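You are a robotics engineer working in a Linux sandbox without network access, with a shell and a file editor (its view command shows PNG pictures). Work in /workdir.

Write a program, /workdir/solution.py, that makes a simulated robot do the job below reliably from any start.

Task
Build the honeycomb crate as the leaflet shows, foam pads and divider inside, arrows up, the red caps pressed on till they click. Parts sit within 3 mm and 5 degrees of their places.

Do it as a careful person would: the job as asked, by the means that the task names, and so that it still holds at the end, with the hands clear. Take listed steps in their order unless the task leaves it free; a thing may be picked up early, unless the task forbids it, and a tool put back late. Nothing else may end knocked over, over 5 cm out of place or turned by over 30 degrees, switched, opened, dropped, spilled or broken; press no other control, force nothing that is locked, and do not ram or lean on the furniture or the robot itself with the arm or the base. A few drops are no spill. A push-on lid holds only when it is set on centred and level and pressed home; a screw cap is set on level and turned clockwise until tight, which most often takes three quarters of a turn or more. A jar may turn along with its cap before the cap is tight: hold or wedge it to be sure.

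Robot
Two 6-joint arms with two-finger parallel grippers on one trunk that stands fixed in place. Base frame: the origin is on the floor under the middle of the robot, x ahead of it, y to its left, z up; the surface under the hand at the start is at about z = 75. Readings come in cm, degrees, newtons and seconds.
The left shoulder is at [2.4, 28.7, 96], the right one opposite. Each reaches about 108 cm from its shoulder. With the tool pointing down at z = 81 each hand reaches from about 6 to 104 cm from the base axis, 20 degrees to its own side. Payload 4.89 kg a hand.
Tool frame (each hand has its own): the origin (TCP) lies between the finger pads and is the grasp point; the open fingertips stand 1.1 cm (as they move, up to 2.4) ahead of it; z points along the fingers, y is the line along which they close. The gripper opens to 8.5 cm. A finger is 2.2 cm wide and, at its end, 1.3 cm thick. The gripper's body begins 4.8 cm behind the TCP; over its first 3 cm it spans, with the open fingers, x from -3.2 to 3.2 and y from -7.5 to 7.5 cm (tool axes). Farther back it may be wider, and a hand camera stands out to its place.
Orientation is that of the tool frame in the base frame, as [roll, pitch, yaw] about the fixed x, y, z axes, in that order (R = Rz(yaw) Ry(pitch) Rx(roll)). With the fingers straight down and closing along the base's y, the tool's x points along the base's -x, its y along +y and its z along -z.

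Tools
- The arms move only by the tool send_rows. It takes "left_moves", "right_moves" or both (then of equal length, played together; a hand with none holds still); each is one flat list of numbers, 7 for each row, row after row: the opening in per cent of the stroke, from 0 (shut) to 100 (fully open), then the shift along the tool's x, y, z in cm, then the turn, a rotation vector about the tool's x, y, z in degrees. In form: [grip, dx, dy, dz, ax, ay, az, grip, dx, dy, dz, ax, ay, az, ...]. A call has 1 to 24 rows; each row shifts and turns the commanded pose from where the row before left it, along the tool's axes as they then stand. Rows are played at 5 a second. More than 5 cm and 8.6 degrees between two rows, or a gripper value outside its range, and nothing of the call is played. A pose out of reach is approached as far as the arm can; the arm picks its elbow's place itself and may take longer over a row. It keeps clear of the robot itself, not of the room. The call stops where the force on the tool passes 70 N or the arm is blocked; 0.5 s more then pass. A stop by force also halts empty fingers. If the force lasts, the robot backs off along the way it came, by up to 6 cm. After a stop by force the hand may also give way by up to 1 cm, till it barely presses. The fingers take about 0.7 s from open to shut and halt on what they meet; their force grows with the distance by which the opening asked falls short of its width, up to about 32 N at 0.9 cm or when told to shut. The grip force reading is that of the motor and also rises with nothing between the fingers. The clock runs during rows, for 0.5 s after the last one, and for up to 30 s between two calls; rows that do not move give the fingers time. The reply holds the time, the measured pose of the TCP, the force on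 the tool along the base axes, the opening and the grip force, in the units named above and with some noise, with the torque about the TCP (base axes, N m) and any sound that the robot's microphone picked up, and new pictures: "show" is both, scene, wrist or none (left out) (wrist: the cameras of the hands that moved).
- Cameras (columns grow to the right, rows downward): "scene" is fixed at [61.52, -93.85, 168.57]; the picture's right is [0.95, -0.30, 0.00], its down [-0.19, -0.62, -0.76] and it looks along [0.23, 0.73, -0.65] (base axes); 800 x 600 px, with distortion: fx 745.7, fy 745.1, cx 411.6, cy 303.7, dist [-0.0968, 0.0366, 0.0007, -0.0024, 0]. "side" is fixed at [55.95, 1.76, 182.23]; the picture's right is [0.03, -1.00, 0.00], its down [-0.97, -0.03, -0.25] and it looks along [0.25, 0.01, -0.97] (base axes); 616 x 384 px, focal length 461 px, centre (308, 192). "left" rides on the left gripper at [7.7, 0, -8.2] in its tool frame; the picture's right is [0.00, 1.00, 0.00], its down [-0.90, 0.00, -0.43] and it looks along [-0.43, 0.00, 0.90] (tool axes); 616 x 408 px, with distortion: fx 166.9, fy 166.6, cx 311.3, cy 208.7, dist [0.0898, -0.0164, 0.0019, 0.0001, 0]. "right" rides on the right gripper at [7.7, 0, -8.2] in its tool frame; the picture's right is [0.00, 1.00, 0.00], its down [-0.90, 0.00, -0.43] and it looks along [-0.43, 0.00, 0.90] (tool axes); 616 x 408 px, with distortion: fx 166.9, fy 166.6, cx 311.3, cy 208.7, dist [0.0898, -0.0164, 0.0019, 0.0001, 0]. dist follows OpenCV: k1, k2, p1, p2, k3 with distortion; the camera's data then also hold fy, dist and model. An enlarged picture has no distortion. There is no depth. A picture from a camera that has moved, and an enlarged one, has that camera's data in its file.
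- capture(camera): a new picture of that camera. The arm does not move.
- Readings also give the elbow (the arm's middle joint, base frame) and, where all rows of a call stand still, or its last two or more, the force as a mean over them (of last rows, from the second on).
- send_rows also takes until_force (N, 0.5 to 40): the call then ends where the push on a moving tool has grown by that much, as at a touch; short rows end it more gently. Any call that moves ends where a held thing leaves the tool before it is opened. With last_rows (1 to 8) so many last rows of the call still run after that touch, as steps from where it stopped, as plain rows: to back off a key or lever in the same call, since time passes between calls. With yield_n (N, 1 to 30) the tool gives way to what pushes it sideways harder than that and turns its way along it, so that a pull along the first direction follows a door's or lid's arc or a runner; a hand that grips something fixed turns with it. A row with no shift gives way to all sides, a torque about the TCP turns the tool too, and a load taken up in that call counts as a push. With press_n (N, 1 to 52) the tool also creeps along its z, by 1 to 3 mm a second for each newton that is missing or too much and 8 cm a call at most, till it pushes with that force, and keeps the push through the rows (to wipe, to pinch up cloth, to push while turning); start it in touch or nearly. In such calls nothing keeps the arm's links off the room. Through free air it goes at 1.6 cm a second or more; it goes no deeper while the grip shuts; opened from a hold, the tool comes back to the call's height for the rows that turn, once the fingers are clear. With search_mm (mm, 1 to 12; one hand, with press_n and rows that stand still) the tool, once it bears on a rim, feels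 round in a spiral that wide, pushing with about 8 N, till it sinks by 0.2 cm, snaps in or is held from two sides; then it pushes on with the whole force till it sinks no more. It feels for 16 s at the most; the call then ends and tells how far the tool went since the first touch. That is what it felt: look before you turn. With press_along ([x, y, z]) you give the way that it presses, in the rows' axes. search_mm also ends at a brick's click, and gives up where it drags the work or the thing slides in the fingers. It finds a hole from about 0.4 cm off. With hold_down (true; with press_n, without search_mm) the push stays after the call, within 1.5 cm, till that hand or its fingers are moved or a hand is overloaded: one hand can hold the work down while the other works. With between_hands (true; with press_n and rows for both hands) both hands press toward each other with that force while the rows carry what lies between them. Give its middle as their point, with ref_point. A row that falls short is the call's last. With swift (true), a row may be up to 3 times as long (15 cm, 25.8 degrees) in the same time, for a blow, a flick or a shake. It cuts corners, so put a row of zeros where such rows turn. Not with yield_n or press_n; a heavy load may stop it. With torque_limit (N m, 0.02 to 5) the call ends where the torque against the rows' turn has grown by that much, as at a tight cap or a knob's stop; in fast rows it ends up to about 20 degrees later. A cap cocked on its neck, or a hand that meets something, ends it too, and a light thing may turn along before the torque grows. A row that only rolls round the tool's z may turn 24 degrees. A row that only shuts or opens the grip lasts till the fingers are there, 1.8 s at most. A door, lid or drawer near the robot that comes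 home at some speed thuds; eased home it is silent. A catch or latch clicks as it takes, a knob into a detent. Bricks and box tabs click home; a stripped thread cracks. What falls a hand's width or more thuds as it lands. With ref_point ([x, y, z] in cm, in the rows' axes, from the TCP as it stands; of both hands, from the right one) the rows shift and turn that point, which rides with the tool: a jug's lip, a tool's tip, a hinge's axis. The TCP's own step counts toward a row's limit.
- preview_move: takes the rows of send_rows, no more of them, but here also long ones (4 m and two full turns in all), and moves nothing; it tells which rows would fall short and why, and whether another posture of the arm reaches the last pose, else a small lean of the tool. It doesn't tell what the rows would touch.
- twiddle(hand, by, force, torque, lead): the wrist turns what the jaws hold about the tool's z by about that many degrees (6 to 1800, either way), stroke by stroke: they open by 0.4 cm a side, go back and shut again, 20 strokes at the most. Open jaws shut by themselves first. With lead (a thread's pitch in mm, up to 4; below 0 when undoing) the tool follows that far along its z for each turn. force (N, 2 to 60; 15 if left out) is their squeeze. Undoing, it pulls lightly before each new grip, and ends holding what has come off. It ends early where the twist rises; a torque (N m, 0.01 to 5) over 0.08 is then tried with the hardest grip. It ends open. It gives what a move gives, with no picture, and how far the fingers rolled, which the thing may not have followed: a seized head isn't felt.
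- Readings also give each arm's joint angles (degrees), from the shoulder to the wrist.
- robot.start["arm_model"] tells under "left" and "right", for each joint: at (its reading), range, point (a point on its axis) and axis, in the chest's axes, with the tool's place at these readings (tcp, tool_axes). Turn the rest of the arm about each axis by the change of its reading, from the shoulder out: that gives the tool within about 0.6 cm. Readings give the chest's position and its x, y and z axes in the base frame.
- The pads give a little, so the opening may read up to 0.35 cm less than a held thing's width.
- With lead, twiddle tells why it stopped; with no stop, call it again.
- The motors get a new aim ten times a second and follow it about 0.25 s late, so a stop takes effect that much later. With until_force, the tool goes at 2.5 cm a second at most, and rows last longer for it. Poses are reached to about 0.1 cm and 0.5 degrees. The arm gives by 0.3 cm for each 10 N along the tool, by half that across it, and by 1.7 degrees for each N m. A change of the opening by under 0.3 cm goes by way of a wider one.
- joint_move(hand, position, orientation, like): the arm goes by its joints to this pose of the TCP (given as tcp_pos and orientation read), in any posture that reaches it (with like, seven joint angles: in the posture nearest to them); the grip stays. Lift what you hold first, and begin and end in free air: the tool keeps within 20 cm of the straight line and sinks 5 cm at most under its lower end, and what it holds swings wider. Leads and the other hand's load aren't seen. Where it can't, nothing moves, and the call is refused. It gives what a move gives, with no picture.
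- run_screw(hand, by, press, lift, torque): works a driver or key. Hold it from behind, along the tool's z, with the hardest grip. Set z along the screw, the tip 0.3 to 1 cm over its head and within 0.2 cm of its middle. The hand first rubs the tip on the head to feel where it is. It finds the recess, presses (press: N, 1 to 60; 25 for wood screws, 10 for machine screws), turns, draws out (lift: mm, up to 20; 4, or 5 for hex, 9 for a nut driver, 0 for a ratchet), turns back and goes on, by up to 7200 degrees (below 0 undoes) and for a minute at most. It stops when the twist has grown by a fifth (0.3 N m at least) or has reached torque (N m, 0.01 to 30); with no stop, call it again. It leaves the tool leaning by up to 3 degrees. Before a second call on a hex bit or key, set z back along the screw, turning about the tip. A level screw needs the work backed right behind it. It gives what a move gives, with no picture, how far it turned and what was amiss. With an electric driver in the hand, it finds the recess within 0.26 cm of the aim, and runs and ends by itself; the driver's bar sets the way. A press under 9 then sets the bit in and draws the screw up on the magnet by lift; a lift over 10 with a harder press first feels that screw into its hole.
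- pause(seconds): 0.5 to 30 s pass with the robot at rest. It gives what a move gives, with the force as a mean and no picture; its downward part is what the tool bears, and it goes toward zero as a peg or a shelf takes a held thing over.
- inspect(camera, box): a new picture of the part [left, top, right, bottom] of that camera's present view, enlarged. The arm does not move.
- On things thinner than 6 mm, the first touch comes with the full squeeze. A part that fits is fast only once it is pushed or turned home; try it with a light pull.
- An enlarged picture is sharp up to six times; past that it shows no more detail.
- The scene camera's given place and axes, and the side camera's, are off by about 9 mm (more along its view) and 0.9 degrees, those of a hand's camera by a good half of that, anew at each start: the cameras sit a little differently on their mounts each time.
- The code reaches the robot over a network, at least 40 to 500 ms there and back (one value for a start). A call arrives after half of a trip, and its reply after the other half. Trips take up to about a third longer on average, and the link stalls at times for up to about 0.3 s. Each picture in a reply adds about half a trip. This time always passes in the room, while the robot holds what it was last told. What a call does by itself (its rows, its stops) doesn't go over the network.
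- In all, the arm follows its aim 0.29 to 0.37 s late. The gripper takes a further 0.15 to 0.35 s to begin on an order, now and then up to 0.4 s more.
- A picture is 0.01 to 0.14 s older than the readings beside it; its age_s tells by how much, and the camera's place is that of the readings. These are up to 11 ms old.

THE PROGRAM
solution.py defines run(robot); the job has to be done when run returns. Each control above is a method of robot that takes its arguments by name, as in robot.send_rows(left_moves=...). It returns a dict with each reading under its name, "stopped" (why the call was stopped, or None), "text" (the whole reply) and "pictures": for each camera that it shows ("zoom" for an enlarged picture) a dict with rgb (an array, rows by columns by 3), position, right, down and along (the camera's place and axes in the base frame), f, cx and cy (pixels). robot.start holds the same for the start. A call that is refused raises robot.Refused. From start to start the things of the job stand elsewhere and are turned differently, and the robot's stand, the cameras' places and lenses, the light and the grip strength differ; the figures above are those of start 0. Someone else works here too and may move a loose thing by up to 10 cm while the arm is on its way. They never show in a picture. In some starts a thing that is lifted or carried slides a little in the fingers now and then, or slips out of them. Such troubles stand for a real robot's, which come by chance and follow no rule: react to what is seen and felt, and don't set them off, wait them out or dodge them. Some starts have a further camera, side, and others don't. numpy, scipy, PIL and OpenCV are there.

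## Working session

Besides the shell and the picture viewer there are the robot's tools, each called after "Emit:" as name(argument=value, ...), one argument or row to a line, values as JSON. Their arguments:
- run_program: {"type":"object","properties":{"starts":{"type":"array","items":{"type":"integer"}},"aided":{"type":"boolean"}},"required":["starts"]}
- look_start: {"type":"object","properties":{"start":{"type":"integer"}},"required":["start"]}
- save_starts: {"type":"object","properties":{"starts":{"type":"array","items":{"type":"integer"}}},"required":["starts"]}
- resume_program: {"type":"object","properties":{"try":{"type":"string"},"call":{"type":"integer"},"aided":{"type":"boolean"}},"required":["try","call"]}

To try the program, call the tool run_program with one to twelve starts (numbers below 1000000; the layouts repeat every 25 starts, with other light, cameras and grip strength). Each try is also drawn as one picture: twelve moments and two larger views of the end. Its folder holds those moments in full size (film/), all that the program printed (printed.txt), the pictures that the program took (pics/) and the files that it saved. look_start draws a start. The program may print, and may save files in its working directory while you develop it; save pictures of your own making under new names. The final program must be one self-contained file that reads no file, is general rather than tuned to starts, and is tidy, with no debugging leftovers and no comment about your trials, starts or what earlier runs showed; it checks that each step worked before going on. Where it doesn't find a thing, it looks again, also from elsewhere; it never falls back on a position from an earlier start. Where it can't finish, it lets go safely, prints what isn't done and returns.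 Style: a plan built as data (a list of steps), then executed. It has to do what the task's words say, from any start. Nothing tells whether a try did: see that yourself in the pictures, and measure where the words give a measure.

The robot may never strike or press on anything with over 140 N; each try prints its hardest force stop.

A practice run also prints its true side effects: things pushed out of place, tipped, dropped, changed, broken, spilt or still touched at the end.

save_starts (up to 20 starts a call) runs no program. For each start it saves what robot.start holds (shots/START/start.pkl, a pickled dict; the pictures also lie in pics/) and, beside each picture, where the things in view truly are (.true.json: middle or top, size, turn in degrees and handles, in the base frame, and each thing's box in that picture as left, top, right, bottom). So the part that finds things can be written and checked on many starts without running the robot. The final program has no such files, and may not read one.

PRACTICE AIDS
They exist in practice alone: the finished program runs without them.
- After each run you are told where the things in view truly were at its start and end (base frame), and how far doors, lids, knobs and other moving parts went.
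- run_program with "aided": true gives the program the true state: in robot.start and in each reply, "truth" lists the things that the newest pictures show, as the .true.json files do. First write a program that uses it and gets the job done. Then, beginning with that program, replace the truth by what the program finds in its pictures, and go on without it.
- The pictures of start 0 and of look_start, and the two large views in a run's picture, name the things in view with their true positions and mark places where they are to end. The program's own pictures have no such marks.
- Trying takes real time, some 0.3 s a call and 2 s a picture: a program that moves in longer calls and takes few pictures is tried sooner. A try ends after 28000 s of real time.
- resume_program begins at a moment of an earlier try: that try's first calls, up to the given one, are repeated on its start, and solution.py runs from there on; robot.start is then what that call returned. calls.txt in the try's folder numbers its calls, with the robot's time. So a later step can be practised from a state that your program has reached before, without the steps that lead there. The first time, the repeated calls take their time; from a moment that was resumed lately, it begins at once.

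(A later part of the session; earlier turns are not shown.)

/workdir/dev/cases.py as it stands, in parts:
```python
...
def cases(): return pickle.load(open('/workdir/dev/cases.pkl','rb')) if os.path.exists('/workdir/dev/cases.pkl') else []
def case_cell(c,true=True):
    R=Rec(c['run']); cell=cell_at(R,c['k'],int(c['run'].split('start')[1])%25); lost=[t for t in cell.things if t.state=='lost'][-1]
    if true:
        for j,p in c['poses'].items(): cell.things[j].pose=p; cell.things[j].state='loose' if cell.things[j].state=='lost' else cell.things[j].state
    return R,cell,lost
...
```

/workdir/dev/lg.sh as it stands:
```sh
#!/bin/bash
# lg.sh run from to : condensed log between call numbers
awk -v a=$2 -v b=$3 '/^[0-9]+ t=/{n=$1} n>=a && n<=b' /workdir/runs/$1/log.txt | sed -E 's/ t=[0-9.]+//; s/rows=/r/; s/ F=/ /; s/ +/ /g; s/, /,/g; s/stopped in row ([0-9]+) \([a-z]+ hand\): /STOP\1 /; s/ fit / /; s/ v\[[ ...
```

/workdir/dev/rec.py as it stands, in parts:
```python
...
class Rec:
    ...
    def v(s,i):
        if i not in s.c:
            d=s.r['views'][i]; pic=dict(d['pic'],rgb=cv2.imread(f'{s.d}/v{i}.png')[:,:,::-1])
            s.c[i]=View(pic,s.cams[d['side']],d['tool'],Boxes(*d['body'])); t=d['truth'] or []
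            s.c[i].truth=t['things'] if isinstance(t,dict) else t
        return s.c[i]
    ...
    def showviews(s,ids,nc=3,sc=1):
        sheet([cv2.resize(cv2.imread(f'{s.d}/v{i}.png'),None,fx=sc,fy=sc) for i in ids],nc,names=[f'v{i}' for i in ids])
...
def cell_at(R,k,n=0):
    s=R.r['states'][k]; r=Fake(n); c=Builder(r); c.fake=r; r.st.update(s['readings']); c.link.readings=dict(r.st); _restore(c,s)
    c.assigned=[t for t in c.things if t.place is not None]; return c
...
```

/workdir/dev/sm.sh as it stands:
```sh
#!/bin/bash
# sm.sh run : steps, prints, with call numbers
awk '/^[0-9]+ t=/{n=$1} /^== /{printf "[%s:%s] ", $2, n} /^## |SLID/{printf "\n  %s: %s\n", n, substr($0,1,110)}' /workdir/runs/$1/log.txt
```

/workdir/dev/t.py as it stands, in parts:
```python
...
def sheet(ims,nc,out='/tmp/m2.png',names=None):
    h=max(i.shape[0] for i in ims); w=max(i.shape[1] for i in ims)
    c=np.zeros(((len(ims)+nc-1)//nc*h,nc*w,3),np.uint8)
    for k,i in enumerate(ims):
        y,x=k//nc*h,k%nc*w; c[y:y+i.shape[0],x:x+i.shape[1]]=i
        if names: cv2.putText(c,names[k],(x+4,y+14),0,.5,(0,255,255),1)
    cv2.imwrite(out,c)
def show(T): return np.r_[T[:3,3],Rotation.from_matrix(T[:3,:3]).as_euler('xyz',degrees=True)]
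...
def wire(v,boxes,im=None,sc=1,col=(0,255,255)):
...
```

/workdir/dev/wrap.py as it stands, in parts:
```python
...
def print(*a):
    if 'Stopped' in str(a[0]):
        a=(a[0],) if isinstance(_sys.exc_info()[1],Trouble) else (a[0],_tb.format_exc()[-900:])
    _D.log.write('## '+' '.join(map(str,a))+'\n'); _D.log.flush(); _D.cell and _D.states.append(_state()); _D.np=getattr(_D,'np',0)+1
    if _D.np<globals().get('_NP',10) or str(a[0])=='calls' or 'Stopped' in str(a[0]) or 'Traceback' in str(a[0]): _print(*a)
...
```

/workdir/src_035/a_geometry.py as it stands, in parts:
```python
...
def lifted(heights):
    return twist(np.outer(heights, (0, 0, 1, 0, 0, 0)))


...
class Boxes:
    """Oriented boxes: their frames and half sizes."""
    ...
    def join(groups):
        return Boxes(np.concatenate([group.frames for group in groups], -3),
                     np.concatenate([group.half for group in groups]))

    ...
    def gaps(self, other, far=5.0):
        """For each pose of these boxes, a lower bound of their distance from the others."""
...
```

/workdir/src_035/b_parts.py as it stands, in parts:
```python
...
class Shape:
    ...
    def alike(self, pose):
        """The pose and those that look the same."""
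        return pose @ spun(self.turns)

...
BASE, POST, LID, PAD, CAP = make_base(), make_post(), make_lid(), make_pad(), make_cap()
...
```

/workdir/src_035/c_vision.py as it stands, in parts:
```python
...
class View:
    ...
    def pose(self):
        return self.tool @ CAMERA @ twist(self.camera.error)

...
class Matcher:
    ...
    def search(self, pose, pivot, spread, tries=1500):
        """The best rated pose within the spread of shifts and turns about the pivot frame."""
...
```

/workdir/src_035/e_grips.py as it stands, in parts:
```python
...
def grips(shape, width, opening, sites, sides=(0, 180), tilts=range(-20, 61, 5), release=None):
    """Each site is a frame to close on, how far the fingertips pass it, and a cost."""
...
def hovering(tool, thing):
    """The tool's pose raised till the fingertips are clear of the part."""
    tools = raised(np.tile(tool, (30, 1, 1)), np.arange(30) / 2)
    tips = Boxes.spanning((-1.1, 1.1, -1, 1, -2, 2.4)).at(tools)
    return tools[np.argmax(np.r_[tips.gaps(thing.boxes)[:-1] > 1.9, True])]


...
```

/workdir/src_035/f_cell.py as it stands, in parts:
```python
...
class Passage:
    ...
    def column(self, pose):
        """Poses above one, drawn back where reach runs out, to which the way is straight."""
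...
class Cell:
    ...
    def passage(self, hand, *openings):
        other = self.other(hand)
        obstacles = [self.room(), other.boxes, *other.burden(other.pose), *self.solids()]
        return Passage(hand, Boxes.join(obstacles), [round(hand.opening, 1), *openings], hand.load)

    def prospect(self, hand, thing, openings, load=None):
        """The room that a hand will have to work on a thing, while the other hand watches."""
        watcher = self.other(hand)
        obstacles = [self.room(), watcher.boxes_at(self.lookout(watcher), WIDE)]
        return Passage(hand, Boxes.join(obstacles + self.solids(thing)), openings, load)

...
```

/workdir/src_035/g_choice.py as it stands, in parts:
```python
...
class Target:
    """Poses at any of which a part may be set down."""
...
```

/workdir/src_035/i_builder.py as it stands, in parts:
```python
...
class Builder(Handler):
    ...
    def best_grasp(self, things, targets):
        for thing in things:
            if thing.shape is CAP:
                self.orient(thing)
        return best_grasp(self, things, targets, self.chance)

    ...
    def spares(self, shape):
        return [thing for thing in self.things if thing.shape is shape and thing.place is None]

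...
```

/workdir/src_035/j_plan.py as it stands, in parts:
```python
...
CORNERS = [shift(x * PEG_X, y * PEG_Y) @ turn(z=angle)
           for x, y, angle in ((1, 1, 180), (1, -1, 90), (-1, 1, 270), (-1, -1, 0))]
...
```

View /tmp/m2.png

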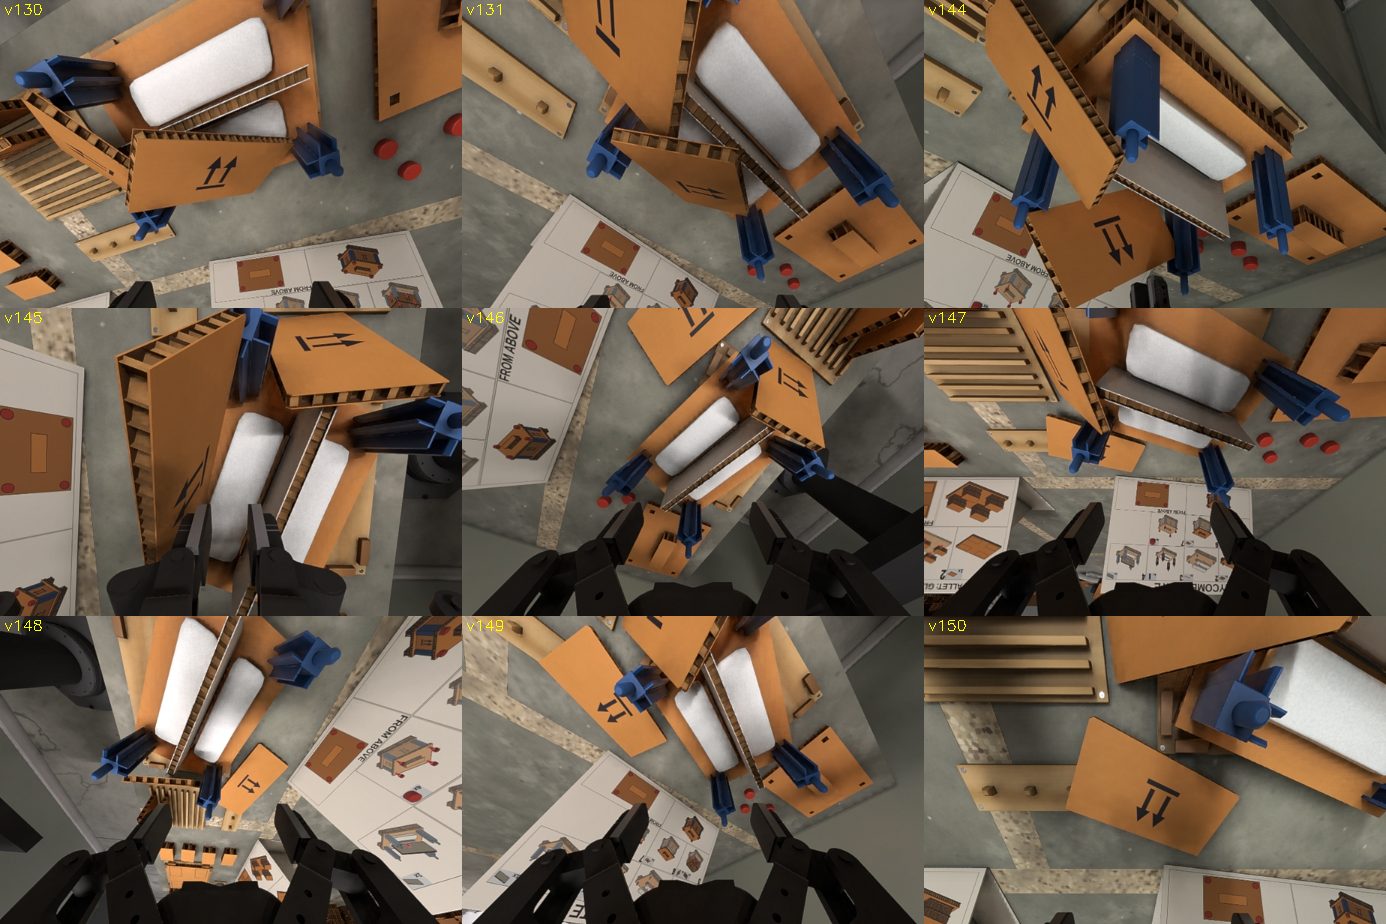

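```bash
cd /workdir; dev/lg.sh 035_start77 549 562 150 | cut -c1-150; dev/lg.sh 035_start77 515 527 150 | grep " base \| post " | cut -c1-120; cat > /tmp/a.py <<'E'
exec(open('/workdir/dev/rec.py').read())
R=Rec('035_start77')
R.showviews([141,142,143,144],2,1)
for i in (139,141,142,143,144,145):
    print(i,[(t['name'][:9],t['centre'],t['yaw'],t['tilt']) for t in R.v(i).truth if t['name'] in('corner post','long wall')])
E
python3 /tmp/a.py
```

```text
549 L r1 6 [82.41,9.33,98.86] [179.5,9.7,90.4] w=1.02 [ 0. -0.3 -0.4] 
550 L r3 6 [82.35,9.33,97.79] [179.4,10.0,90.4] w=1.02 [-0.8 0.5 0.5] 
551 L r2 8 [82.63,9.28,97.24] [179.2,10.2,90.2] w=1.02 [-0.4 1.4 2.2] 
552 L r7 8 [82.52,9.16,94.36] [179.2,10.1,90.2] w=1.02 [-0.5 3.2 3. ] 
553 L r7 8 [82.59,9.11,91.1] [179.1,10.1,90.2] w=1.02 [-1. 2.7 3.7] 
554 L r4 8 [82.55,9.12,90.75] [179.0,10.0,90.3] w=1.02 [0.6 0.6 1.1] STOP4 the force on the tool changed by as much as was asked; the commanded pose n
555 L r1 [82.51,9.08,90.66] [179.2,9.7,90.2] w=2.03 [0.1 1.2 0. ] 
556 L r11 10 [82.45,9.01,95.69] [179.3,9.2,90.2] w=2.03 [ 0.6 0.6 -0.6] 
 fit300 long wall [ 82.63 4.4 80.29 0. 0. -89.49] e=0.43 c=0.92 err [ 0.03 1.1 -4.64] tilt 0.0/37
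 fit301 long wall [ 82.97 3.75 80.93 2.03 3.46 -89.32] e=0.55 c=0.93 err [ 0.19 0.14 -4.01] tilt 4.0/37
 fit302 long wall [ 82.96 3.26 81.35 2.01 0.45 -89.38] e=0.54 c=0.95 err [ 0.19 -0.08 -3.58] tilt 2.1/37
559 L r17 [82.62,3.69,98.11] [179.2,0.5,-179.7] w=0.0 [-2.2 15.8 22.7] 
## #559 L [82.62,3.69,98.11] [-2.2 15.8 22.7] []
## the L hand was stopped on its way; trying again
560 L r17 [82.37,4.16,95.96] [-178.2,-7.0,-90.1] w=2.21 [-1.4 1.9 7.6] 
## the L hand was stopped on its way; trying again
561 L r6 [82.4,5.4,95.63] [-178.3,-16.5,-90.1] w=2.04 [0. 0.6 0. ] 
 fit303 long wall [ 82.53 4.1 80.93 2.03 3.46 -87.18] e=0.35 c=0.50 err [-3.24 0.59 -4.01] tilt 4.0/37
 fit304 long wall [ 82.49 4.93 80.98 2.04 3.45 -87.14] e=0.37 c=0.60 err [-3.28 1.42 -3.96] tilt 4.0/37
## the long wall is not where it was; trying again
 fit296 base [75.26 3.92 80.29 0. 0. 90. ] e=0.89 c=0.88 
139 [('corner po', [81.9, -6.1, 86.7], 90.0, 2), ('corner po', [68.6, -6.0, 86.6], 1.0, 0), ('corner po', [82.0, 13.9, 86.6], -178.0, 0), ('corner po', [68.6, 13.9, 86.6], -90.0, 0), ('long wall', [80.4, 2.7, 87.1], -121.0, 69), ('long wall', [74.7, -10.8, 84.5], -74.0, 82)]
141 [('corner po', [81.9, -6.0, 86.6], 90.0, 0), ('corner po', [68.6, -6.0, 86.6], 1.0, 0), ('corner po', [81.9, 13.9, 86.6], -178.0, 0), ('corner po', [68.6, 13.9, 86.6], -90.0, 0), ('long wall', [82.5, 4.1, 97.5], 90.0, 1), ('long wall', [74.7, -10.8, 84.5], -74.0, 82)]
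142 [('corner po', [81.9, -6.0, 86.6], 90.0, 0), ('corner po', [68.6, -6.0, 86.6], 1.0, 0), ('corner po', [81.9, 13.9, 86.6], -178.0, 0), ('corner po', [68.6, 13.9, 86.6], -90.0, 0), ('long wall', [82.5, 4.1, 97.5], 90.0, 1), ('long wall', [74.7, -10.8, 84.5], -74.0, 82)]
143 [('corner po', [82.1, -6.5, 86.9], 90.0, 5), ('corner po', [68.6, -6.0, 86.6], 0.0, 0), ('corner po', [82.0, 14.2, 86.8], -180.0, 4), ('corner po', [68.6, 13.9, 86.6], -90.0, 0), ('long wall', [82.6, 3.3, 89.9], 90.0, 37), ('long wall', [74.9, -10.7, 84.5], -76.0, 82)]
144 [('corner po', [82.1, -6.5, 86.9], 90.0, 5), ('corner po', [68.6, -6.0, 86.6], 0.0, 0), ('corner po', [82.0, 14.2, 86.8], -180.0, 4), ('corner po', [68.6, 13.9, 86.6], -90.0, 0), ('long wall', [82.6, 3.3, 89.9], 90.0, 37), ('long wall', [74.9, -10.7, 84.5], -76.0, 82)]
145 [('corner po', [81.5, -5.8, 86.9], 70.0, 6), ('corner po', [69.0, -0.7, 86.7], -19.0, 1), ('corner po', [88.7, 13.6, 86.8], 160.0, 4), ('corner po', [75.9, 17.9, 86.6], -110.0, 0), ('long wall', [85.6, 3.2, 89.9], 73.0, 37), ('long wall', [74.5, -8.4, 82.7], -85.0, 90)]
```

View /tmp/m2.png

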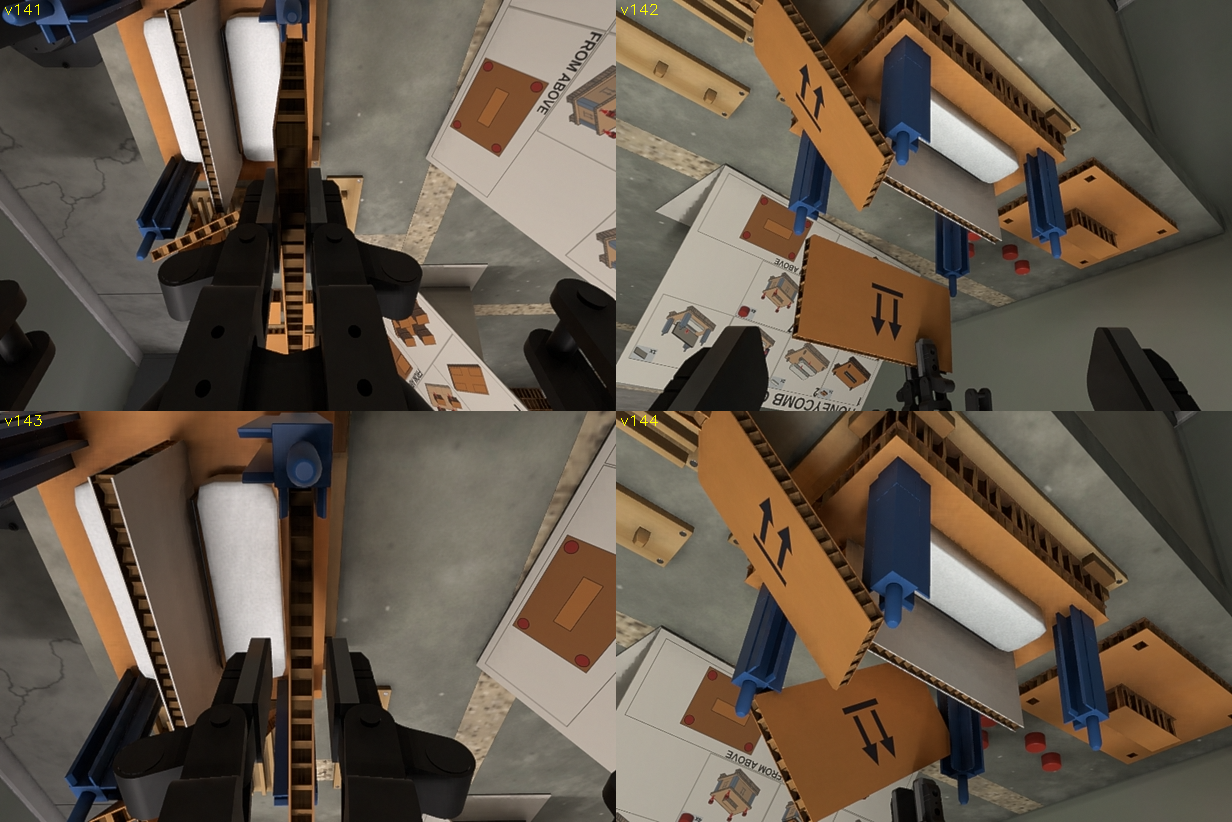

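```bash
cd /workdir; dev/sm.sh 035_start72 | cut -c1-150 | grep -v '^$' | head -40; cat > /tmp/a.py <<'E'
import re,glob,collections,numpy as np
S=collections.defaultdict(list); N=collections.defaultdict(list)
for f in sorted(glob.glob('/workdir/runs/02[7-9]_*/log.txt')+glob.glob('/workdir/runs/03[0-5]_*/log.txt')):
    L=open(f).read().split('\n')
    for i,l in enumerate(L):
        m=re.match(r'\s+hold (.*) (True|False)',l)
        if m:
            j=i+1; n=0
            while j<len(L) and not L[j].startswith(('   fit','==','##')): n+=1; j+=1
            fs=[re.search(r'fit\d+ fit (\D+) v.*e=([\d.]+) c=([\d.]+) (?:err \[(.*)\])?',x) for x in L[j:j+3]]
            if all(fs) and len(fs)==3 and all(x[1]==m[1] for x in fs) and fs[0][4]:
                e=max(float(x[2]) for x in fs); err=np.abs(np.array(fs[0][4].split(),float)).max()
                S[m[1],err<.6].append((float(fs[0][2]),e)); N[m[1]].append(n)
for k in sorted(S): a=np.array(S[k]); print(k,len(a),np.percentile(a[:,0],[0,2,10,50]).round(2) if k[1] else a[:,1])
for k in N: print(k,np.bincount(N[k]))
E
python3 /tmp/a.py
```

```text
[0:] [1:32] [2:59] [3:82] 
  95: ## DROP pad row 17
  95: ## the pad slipped out of the fingers; trying again
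[4:150] [5:231] [6:254] 
  265: ##   #265 right [87.14, -3.85, 98.75] [ 0.6  0.1 -0.6]  ['heard: thud']
  267: ## DROP post row 19
  267: ## the post slipped out of the fingers; trying again
[7:303] [8:324] [9:363] 
  380: ## DROP divider row 10
  380: ## the divider slipped out of the fingers; trying again
  413: ## the fingers did not get hold of the pad; trying again
  446: ##   #446 right [70.98, 4.51, 84.26] [-19.5  -0.8  11.9]  []
  448: ## the fingers did not get hold of the pad; trying again
  481: ##   #481 left [70.94, 2.15, 84.14] [-20.    2.8   9.9]  []
  483: ## the fingers did not get hold of the pad; trying again
  519: ## the pad slipped out of the fingers; trying again
[10:587] [11:597] 
  612: ## DROP long wall row 15
  612: ## the long wall slipped out of the fingers; trying again
  891:    hold long wall True 0.81 6.3 SLID
  1109: ## Stopped: too many attempts have failed
[12:1109] 
  1109: ## no hand can get at the long wall; trying again
  1109: ## no hand can get at the long wall; trying again
  1109: ## no hand can get at the long wall; trying again
  1109: ## no hand can get at the long wall; trying again
  1109: ## no hand can get at the long wall; trying again
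  1109: ## no hand can get at the long wall; trying again
  1109: ## no hand can get at the long wall; trying again
  1109: ## Stopped: no hand can get at the long wall
[13:1109] [14:1117] 
  1130: ## DROP short wall row 21
  1130: ## the short wall slipped out of the fingers; trying again
  1171: ## DROP short wall row 7
  1171: ## the short wall slipped out of the fingers; trying again
  1210:    hold short wall True 0.91 4.0 SLID
[15:1226] 
  1226: ## no hand can get at the short wall; trying again
  1226: ## no hand can get at the short wall; trying again
  1226: ## no hand can get at the short wall; trying again
('cap', np.True_) 267 [0.48 0.7  0.78 0.87]
('divider', np.True_) 28 [0.81 0.82 0.84 0.87]
('lid', np.True_) 29 [0.87 0.89 0.92 0.94]
('long wall', np.False_) 13 [0.89 0.94 0.94 0.97 0.93 0.95 0.95 0.95 0.92 0.97 0.95 0.94 0.55]
('long wall', np.True_) 55 [0.77 0.79 0.86 0.93]
('pad', np.True_) 78 [0.74 0.75 0.84 0.94]
('post', np.True_) 149 [0.76 0.81 0.85 0.89]
('short wall', np.False_) 3 [0.85 0.9  0.85]
('short wall', np.True_) 44 [0.7  0.74 0.78 0.88]
pad [ 0  0  0  0  8 25 24 13  6  2]
cap [  0   0   0   0   0 106 104  39  13   3   2]
post [ 0  0  0  0  0  0 51 62 25  4  3  1  1  0  1  0  0  0  0  0  1]
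divider [ 0  0  0  0  0 10 11  5  2]
long wall [ 0  0  0  0  0  0  0  2  0  0  0  0 13  8 16 10  5  5  1  3  1  1  1  0
  1  0  0  0  0  1]
short wall [0 0 0 0 1 2 3 0 1 0 0 0 3 6 6 7 7 5 0 1 0 1 1 1 0 0 0 1 0 0 0 0 1]
lid [ 0  0  0  0  0  1  7 20  0  1]
```

```bash
cd /workdir; dev/lg.sh 035_start72 380 560 130 | grep "pad\|divider\|STOP\|##" | grep -v "discover" | cut -c1-125 | head -60; cat > /tmp/a.py <<'E'
exec(open('/workdir/dev/rec.py').read())
R=Rec('035_start72'); ids=[i for i,d in enumerate(R.r['views']) if 395<d['call']<600]
print([(i,R.r['views'][i]['call']) for i in ids])
R.showviews([ids[k] for k in (0,2,4,6,14,22,-9,-3,-1)],3,0.7)
E
python3 /tmp/a.py
```

```text
## DROP divider row 10
## the divider slipped out of the fingers; trying again
 fit209 divider [74.82 -1.49 89.8 7.55 -4.93 82.32] e=0.46 c=0.71 err [ 1.92 12.68 11.2 ] tilt 9.0/18
 fit210 divider [ 72.55 -24.29 76.4 6.89 -7.4 85.1 ] e=0.58 c=0.78 err [ -0.39 -10.28 -2.21] tilt 10.1/18
 fit211 divider [74.47 3.3 81.41 5.03 5.2 94.87] e=0.43 c=0.70 err [ 1.41 18.32 2.82] tilt 7.2/18
 fit217 divider [ 73.41 -15.94 86.79 178.71 18.22 -93.4 ] e=0.98 c=0.86 err [-0.01 -0. -0.04] tilt 161.7/18
 fit218 divider [ 74.55 -15.24 84.32 180. -0. -94.5 ] e=0.57 c=0.72 err [ 1.15 -0.64 -2.73] tilt 180.0/18
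 fit219 divider [ 73.42 -15.95 86.87 178.44 18.4 -93.25] e=0.98 c=0.82 err [-0.02 -0.01 0.04] tilt 161.5/18
 fit220 divider [ 73.41 -15.93 86.79 178.7 18.22 -93.41] e=0.98 c=0.86 err [-0.01 0. -0.04] tilt 161.7/18
 fit222 pad [78.93 3.99 80.27 -0.54 0.02 90.26] e=0.95 c=0.97 err [ 0.02 -0.01 -0.05] tilt 0.5/0
 fit223 pad [78.9 4. 80.32 0. 0. 90.26] e=0.96 c=0.97 err [ 0. 0. -0.] tilt 0.0/0
 fit224 pad [71.41 4.74 80.3 -0.78 0.11 89.76] e=0.97 c=0.97 err [-0.01 0.04 -0.02] tilt 0.8/0
 fit225 pad [71.39 4.74 80.32 0. 0. 89.77] e=0.97 c=0.97 err [-0.01 0.04 -0. ] tilt 0.0/0
 fit230 pad [71.45 4.75 80.32 0. 0. 89.67] e=0.96 c=0.94 err [ 0.05 0.05 -0. ] tilt 0.0/0
 fit231 pad [71.45 4.75 80.32 0. 0. 89.67] e=0.96 c=0.94 err [ 0.05 0.05 -0. ] tilt 0.0/0
 fit232 pad [71.45 4.75 80.32 0. 0. 89.67] e=0.96 c=0.94 err [ 0.05 0.05 -0. ] tilt 0.0/0
## the fingers did not get hold of the pad; trying again
 fit233 pad [71.94 4.66 80.31 2.18 0.25 90.36] e=0.97 c=0.98 err [-0.02 -0.04 -0.02] tilt 2.2/0
 fit234 pad [ 99.72 32.33 74.1 -19.05 -23.74 111.51] e=0.60 c=0.52 err [20.56 27.87 -6.36] tilt 30.1/0
 fit235 pad [72.07 4.66 80.33 -3.9 0.24 90.35] e=0.97 c=0.98 err [ 0. -0.04 0. ] tilt 3.9/0
 fit236 pad [72.08 4.65 80.47 -4.83 -0.09 90.36] e=0.90 c=0.98 err [ 0. -0.05 0.14] tilt 4.8/0
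 fit237 pad [71.98 4.65 80.32 -0. 0. 90.31] e=0.93 c=0.97 err [-0.02 -0.05 -0. ] tilt 0.0/0
 fit238 pad [71.94 4.67 80.31 2.18 0.25 90.36] e=0.83 c=0.97 err [-0.03 -0.03 -0.02] tilt 2.2/0
 fit239 pad [71.98 4.65 80.32 -0. 0. 90.31] e=0.93 c=0.97 err [-0.02 -0.05 -0. ] tilt 0.0/0
 fit241 pad [79.08 4.03 80.22 -1.03 0.11 89.83] e=0.98 c=0.97 err [ 0.06 0.03 -0.11] tilt 1.0/0
 fit242 pad [79.03 4.02 80.32 0. 0. 89.84] e=0.98 c=0.97 err [ 0.03 0.02 -0. ] tilt 0.0/0
 fit247 pad [71.97 4.63 80.32 -0. 0. 90.27] e=0.71 c=0.94 err [-0.03 -0.07 -0. ] tilt 0.0/0
 fit248 pad [71.97 4.63 80.32 -0. 0. 90.27] e=0.71 c=0.94 err [-0.03 -0.07 -0. ] tilt 0.0/0
 fit249 pad [71.97 4.63 80.32 -0. 0. 90.27] e=0.70 c=0.94 err [-0.03 -0.07 -0. ] tilt 0.0/0
## #446 R [70.98,4.51,84.26] [-19.5 -0.8 11.9] []
## the fingers did not get hold of the pad; trying again
 fit250 pad [71.86 4.74 80.3 2.56 -0.01 90.3 ] e=0.95 c=0.98 err [ 0.01 0.04 -0.02] tilt 2.6/0
 fit251 pad [97.99 29.84 75.55 -7.85 -8.9 98.62] e=0.57 c=0.60 err [18.78 25.68 -4.8 ] tilt 11.9/0
 fit252 pad [71.92 4.74 80.26 -0.73 0.06 90.38] e=0.96 c=0.98 err [ 0.01 0.04 -0.07] tilt 0.7/0
 fit253 pad [71.89 4.75 80.31 0.84 -0.05 90.36] e=0.95 c=0.97 err [ 0. 0.04 -0.02] tilt 0.8/0
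 fit254 pad [71.9 4.75 80.32 0. -0. 90.35] e=0.95 c=0.97 err [ 0. 0.05 -0. ] tilt 0.0/0
 fit255 pad [71.86 4.75 80.3 2.56 -0.01 90.36] e=0.96 c=0.97 err [ 0.01 0.05 -0.02] tilt 2.6/0
 fit256 pad [71.9 4.75 80.32 0. -0. 90.35] e=0.95 c=0.97 err [ 0. 0.05 -0. ] tilt 0.0/0
 fit258 pad [79.2 4.02 80.33 -6.48 0.23 89.92] e=0.93 c=0.97 err [-0.01 0.03 -0. ] tilt 6.5/0
 fit259 pad [79.06 4.02 80.32 0. 0. 89.91] e=0.93 c=0.98 err [-0.04 0.02 -0. ] tilt 0.0/0
 fit264 pad [71.96 4.73 80.32 0. -0. 90.18] e=0.96 c=0.94 err [ 0.06 0.03 -0. ] tilt 0.0/0
 fit265 pad [71.96 4.73 80.32 0. -0. 90.18] e=0.96 c=0.94 err [ 0.06 0.03 -0. ] tilt 0.0/0
 fit266 pad [71.96 4.73 80.32 0. -0. 90.18] e=0.96 c=0.94 err [ 0.06 0.03 -0. ] tilt 0.0/0
## #481 L [70.94,2.15,84.14] [-20. 2.8 9.9] []
## the fingers did not get hold of the pad; trying again
 fit267 pad [71.96 4.65 80.27 -3.19 -0.16 90.2 ] e=0.95 c=0.98 err [ 0.01 -0.05 -0.06] tilt 3.2/0
 fit268 pad [100.13 33.42 73.37 3.22 5.3 84.96] e=0.74 c=0.48 err [20.99 29.51 -6.97] tilt 6.2/0
 fit269 pad [71.97 4.65 80.27 -3.21 -0.16 90.2 ] e=0.95 c=0.98 err [ 0.01 -0.05 -0.06] tilt 3.2/0
 fit270 pad [71.89 4.7 80.35 2.86 0.13 90.09] e=0.93 c=0.97 err [0.04 0.01 0.02] tilt 2.9/0
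 fit271 pad [71.94 4.7 80.32 -0. 0. 90.05] e=0.93 c=0.97 err [ 0.04 -0. -0. ] tilt 0.0/0
 fit272 pad [71.99 4.66 80.27 -3.19 -0.16 90.07] e=0.93 c=0.98 err [ 0.04 -0.04 -0.06] tilt 3.2/0
 fit273 pad [71.94 4.7 80.32 -0. -0. 90.05] e=0.93 c=0.97 err [ 0.04 -0. -0. ] tilt 0.0/0
 fit275 pad [79.22 3.96 80.27 -2.15 -0.19 89.97] e=0.97 c=0.97 err [-0.01 -0.04 -0.05] tilt 2.2/0
 fit276 pad [79.17 3.97 80.32 0. 0. 89.95] e=0.96 c=0.97 err [-0.03 -0.03 -0. ] tilt 0.0/0
 fit281 pad [71.97 4.63 80.32 -0. 0. 89.93] e=0.89 c=0.94 err [ 0.07 -0.07 -0. ] tilt 0.0/0
 fit282 pad [71.97 4.63 80.32 -0. 0. 89.93] e=0.89 c=0.94 err [ 0.07 -0.07 -0. ] tilt 0.0/0
 fit283 pad [71.97 4.63 80.32 -0. -0. 89.92] e=0.89 c=0.94 err [ 0.07 -0.07 -0. ] tilt 0.0/0
519 L r24 10 [71.17,4.08,91.15] [167.8,-5.1,90.8] w=0.0 [ 1. 0. -0.6] STOP20 the held thing left the tool; the commanded pose
## the pad slipped out of the fingers; trying again
 fit284 pad [72.28 4.47 87.88 7.77 -9.03 91.83] e=0.57 c=0.72 err [ 1.32 -0.28 7.53] tilt 11.9/0
[(114, 397), (115, 400), (116, 403), (117, 405), (118, 407), (119, 415), (120, 417), (121, 420), (122, 422), (123, 425), (124, 427), (125, 431), (126, 434), (127, 437), (128, 439), (129, 443), (130, 452), (131, 455), (132, 457), (133, 459), (134, 461), (135, 464), (136, 466), (137, 468), (138, 470), (139, 473), (140, 477), (141, 486), (142, 489), (143, 491), (144, 493), (145, 495), (146, 498), (147, 502), (148, 505), (149, 508), (150, 510), (151, 512), (152, 522), (153, 524), (154, 526), (155, 529), (156, 531), (157, 534), (158, 537), (159, 540), (160, 542), (161, 544), (162, 549), (163, 557), (164, 558), (165, 567), (166, 568), (167, 571), (168, 579), (169, 580), (170, 588), (171, 589), (172, 592), (173, 594), (174, 598)]
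```

View /tmp/m2.png

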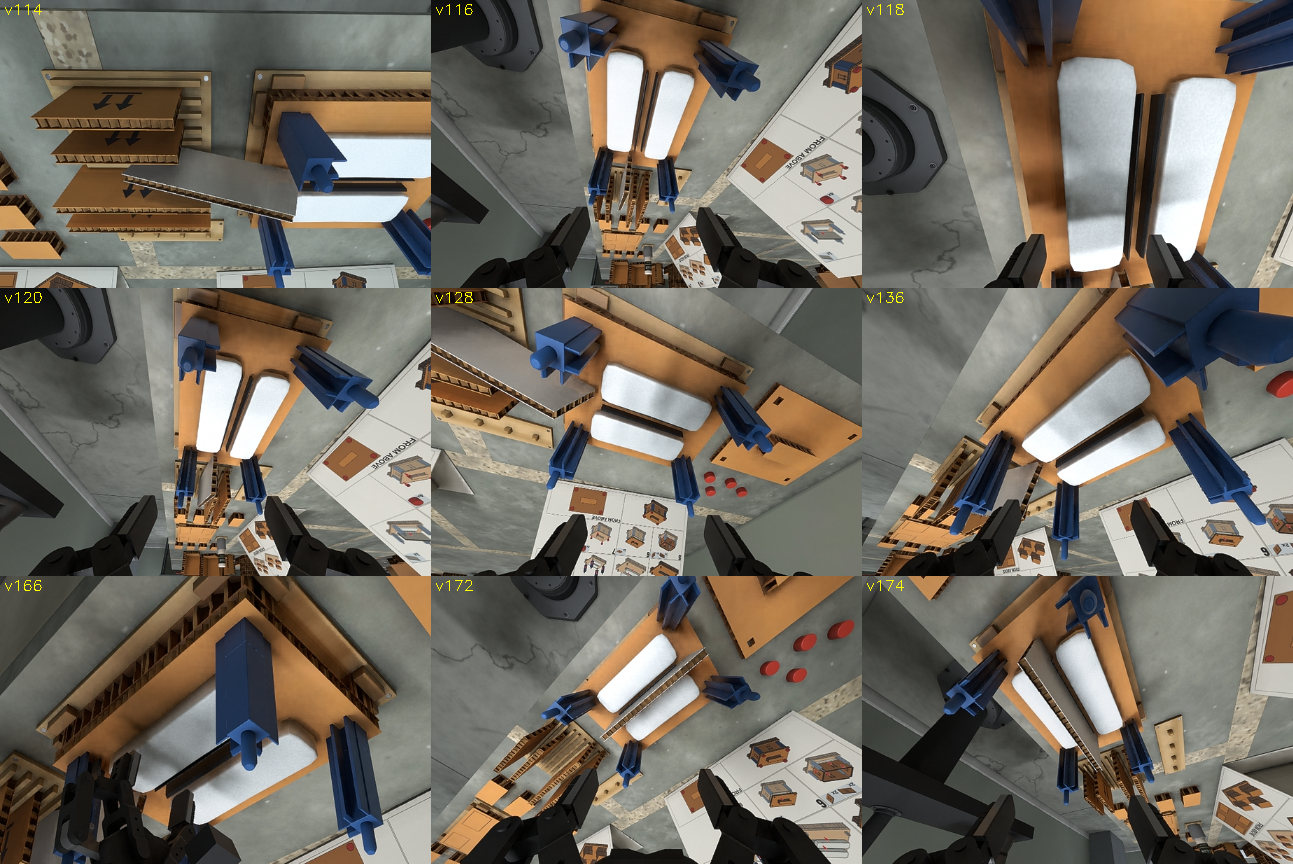

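```bash
cd /workdir; cat > /tmp/a.py <<'E'
exec(open('/workdir/dev/kin.py').read())
R=Rec('035_start79'); k=[k for k,s in enumerate(R.r['states']) if s['call']==246][1]
cell=cell_at(R,k,4)
for t in cell.things:
    if t.shape is POST: print(t.state,show(t.pose),t.place is not None)
ts=cell.spares(POST)+[t for t in cell.things if t.shape is POST and t.state=='loose' and t.place is not None]
poses=POST.alike(cell.base.pose@CORNERS[1])
for i in range(3):
    t0=time.time(); g=cell.best_grasp(ts,[Target(poses,2.4,0)]); hv=hovering(g.thing.pose@g.tool,g.thing); P=cell.passage(g.hand,g.grips.opening)
    print(g.hand.side,g.grips.width,show(g.thing.pose@g.tool),show(hv),P.gaps(lifted(np.arange(0,9,1.5))@hv),len(P.column(hv)),cell.prospect(g.hand,None,[g.grips.opening]).gaps(lifted(np.arange(0,9,1.5))@hv),g.hand.opening,time.time()-t0)
E
python3 /tmp/a.py; dev/lg.sh 035_start75 140 180 130 | grep "cap\|##" | cut -c1-125 | head -24
```

```text
 fit81 cap [90.18 39.99 74.95 0. 0. 0. ] e=0.94 c=0.93 err [-0.02 -0.01 -0.05] tilt 0.0/0
 fit82 cap [90.21 40. 74.84 -0.9 1.36 -0.02] e=0.94 c=0.89 err [ 0.03 0.02 -0.16] tilt 1.6/0
 fit83 cap [90.21 40. 74.84 -0.92 1.38 -0.32] e=0.94 c=0.89 err [ 0.03 0.02 -0.16] tilt 1.7/0
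 fit84 cap [ 91.03 1.14 74.95 0. 0. -26. ] e=0.62 c=0.89 err [ 0.03 0.04 -0.05] tilt 0.0/0
 fit85 cap [ 91.03 1.14 74.95 0. 0. -26. ] e=0.65 c=0.89 err [ 0.03 0.04 -0.05] tilt 0.0/0
## the cap is not where it was; trying again
 fit88 cap [ 91.01 1.14 74.92 0.88 0.53 -69.02] e=0.95 c=0.65 err [ 0. 0.02 -0.08] tilt 1.0/0
 fit89 cap [ 91.01 1.14 74.92 1.03 0.04 -39.11] e=0.95 c=0.75 err [ 0.01 0.03 -0.08] tilt 1.0/0
 fit90 cap [ 91.04 1.14 74.94 -0.81 0.94 -60.99] e=0.86 c=0.86 err [ 0.06 0.04 -0.06] tilt 1.2/0
 fit91 cap [ 91.05 1.13 74.95 0. -0. -69.88] e=0.84 c=0.82 err [ 0.05 0.03 -0.05] tilt 0.0/0
 fit92 cap [ 91.06 1.15 74.92 1.03 0.04 -27.85] e=0.85 c=0.82 err [ 0.06 0.03 -0.08] tilt 1.0/0
 fit93 cap [ 91.01 1.17 74.95 -0. -0. -21.88] e=0.60 c=0.93 err [ 0.01 0.07 -0.05] tilt 0.0/0
 fit94 cap [ 91.01 1.17 74.95 -0. -0. -21.88] e=0.60 c=0.93 err [ 0.01 0.07 -0.05] tilt 0.0/0
## the cap is not where it was; trying again
 fit97 cap [ 91.05 1.14 74.9 0.89 0.28 -71.01] e=0.95 c=0.76 err [ 0.03 0.03 -0.1 ] tilt 0.9/0
 fit98 cap [91.04 1.14 74.91 0.62 -0.53 -4.27] e=0.95 c=0.72 err [ 0.03 0.03 -0.09] tilt 0.8/0
 fit99 cap [ 90.99 1.17 74.97 -2.03 0.09 -84.09] e=0.86 c=0.76 err [ 0.02 0.07 -0.03] tilt 2.0/0
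 fit100 cap [ 91.02 1.16 74.95 0. -0. -70.11] e=0.84 c=0.79 err [ 0.02 0.06 -0.05] tilt 0.0/0
 fit101 cap [ 91.05 1.15 74.9 0.89 0.28 -84.07] e=0.83 c=0.78 err [ 0.04 0.04 -0.1 ] tilt 0.9/0
 fit103 cap [91.01 1.19 74.95 0. -0. -8.11] e=0.60 c=0.81 err [ 0.01 0.09 -0.05] tilt 0.0/0
 fit104 cap [91.01 1.19 74.95 0. -0. -8.11] e=0.58 c=0.81 err [ 0.01 0.09 -0.05] tilt 0.0/0
## the cap is not where it was; trying againTraceback (most recent call last):
  File "/tmp/a.py", line 2, in <module>
    R=Rec('035_start79'); k=[k for k,s in enumerate(R.r['states']) if s['call']==246][1]
                            ~~~~~~~~~~~~~~~~~~~~~~~~~~~~~~~~~~~~~~~~~~~~~~~~~~~~~~~~~^^^
IndexError: list index out of range
```

```bash
cd /workdir; sed -i "s/k=\[k for k,s in enumerate(R.r\['states'\]) if s\['call'\]==246\]\[1\]/print(states(R)); k=[k for k,s in enumerate(R.r['states']) if s['call']==246][-1]/" /tmp/a.py; python3 /tmp/a.py
```

```text
[(0, 0, 0), (1, 1, 32), (2, 2, 61), (3, 3, 82), (4, 4, 101), (5, 4, 114), (6, 5, 191), (7, 5, 201), (8, 6, 248), (9, 6, 248), (10, 6, 248), (11, 6, 248), (12, 6, 248), (13, 6, 248), (14, 6, 248), (15, 6, 248), (16, 7, 269), (17, 8, 292), (18, 8, 294), (19, 9, 340), (20, 9, 351), (21, 9, 353), (22, 10, 400), (23, 11, 408), (24, 11, 428), (25, 12, 481), (26, 12, 485), (27, 13, 541), (28, 14, 550), (29, 14, 550), (30, 14, 550), (31, 14, 550), (32, 14, 550), (33, 14, 550), (34, 14, 550), (35, 14, 550), (36, 14, 550), (37, 15, 550), (38, 15, 550), (39, 15, 550), (40, 15, 550), (41, 15, 550), (42, 15, 550), (43, 15, 550), (44, 15, 550), (45, 15, 550), (46, 16, 550), (47, 17, 556), (48, 17, 568), (49, 18, 591), (50, 19, 612), (51, 20, 635), (52, 21, 655), (53, 22, 697)]Traceback (most recent call last):
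  File "/tmp/a.py", line 2, in <module>
    R=Rec('035_start79'); print(states(R)); k=[k for k,s in enumerate(R.r['states']) if s['call']==246][-1]
                                              ~~~~~~~~~~~~~~~~~~~~~~~~~~~~~~~~~~~~~~~~~~~~~~~~~~~~~~~~~^^^^
IndexError: list index out of range
```

```bash
cd /workdir; sed -i "s/print(states(R)); k=.*/k=9/" /tmp/a.py; python3 /tmp/a.py
```

```text
loose [ 89.937 -25.442  76.122  19.009  -0.334  89.647] False
loose [ 85.402 -23.461  75.401   0.005 -25.732 177.601] False
loose [ 90.004 -20.538  75.76    0.      0.      0.352] True
built [ 68.012  14.602  80.26    0.      0.    -89.669] True
right 3.1 [ 90.552 -20.315  84.431 180.    -25.    -89.648] [ 90.552 -20.315  93.431 180.    -25.    -89.648] [-99. -99. -99. -99. -99. -99.] 0 [-99. -99. -99. -99. -99. -99.] 4.81 0.7690613269805908
right 3.1 [ 90.552 -20.315  84.431 180.    -25.    -89.648] [ 90.552 -20.315  93.431 180.    -25.    -89.648] [-99. -99. -99. -99. -99. -99.] 0 [-99. -99. -99. -99. -99. -99.] 4.81 0.7744846343994141
right 3.1 [ 90.552 -20.315  84.431 180.    -25.    -89.648] [ 90.552 -20.315  93.431 180.    -25.    -89.648] [-99. -99. -99. -99. -99. -99.] 0 [-99. -99. -99. -99. -99. -99.] 4.81 0.7590184211730957
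```

```bash
cd /workdir; cat > /tmp/a.py <<'E'
exec(open('/workdir/dev/cases.py').read())
R,cell,t=case_cell(cases()[45]); c=cases()[45]
import itertools
fx=Boxes.join(cell.fixtures+[cell.base.boxes])
ims=[wire(R.v(i),fx,sc=1.4) for i in c['views'][:4]]
sheet(ims,2)
E
python3 /tmp/a.py
```

```text
(no output)
```

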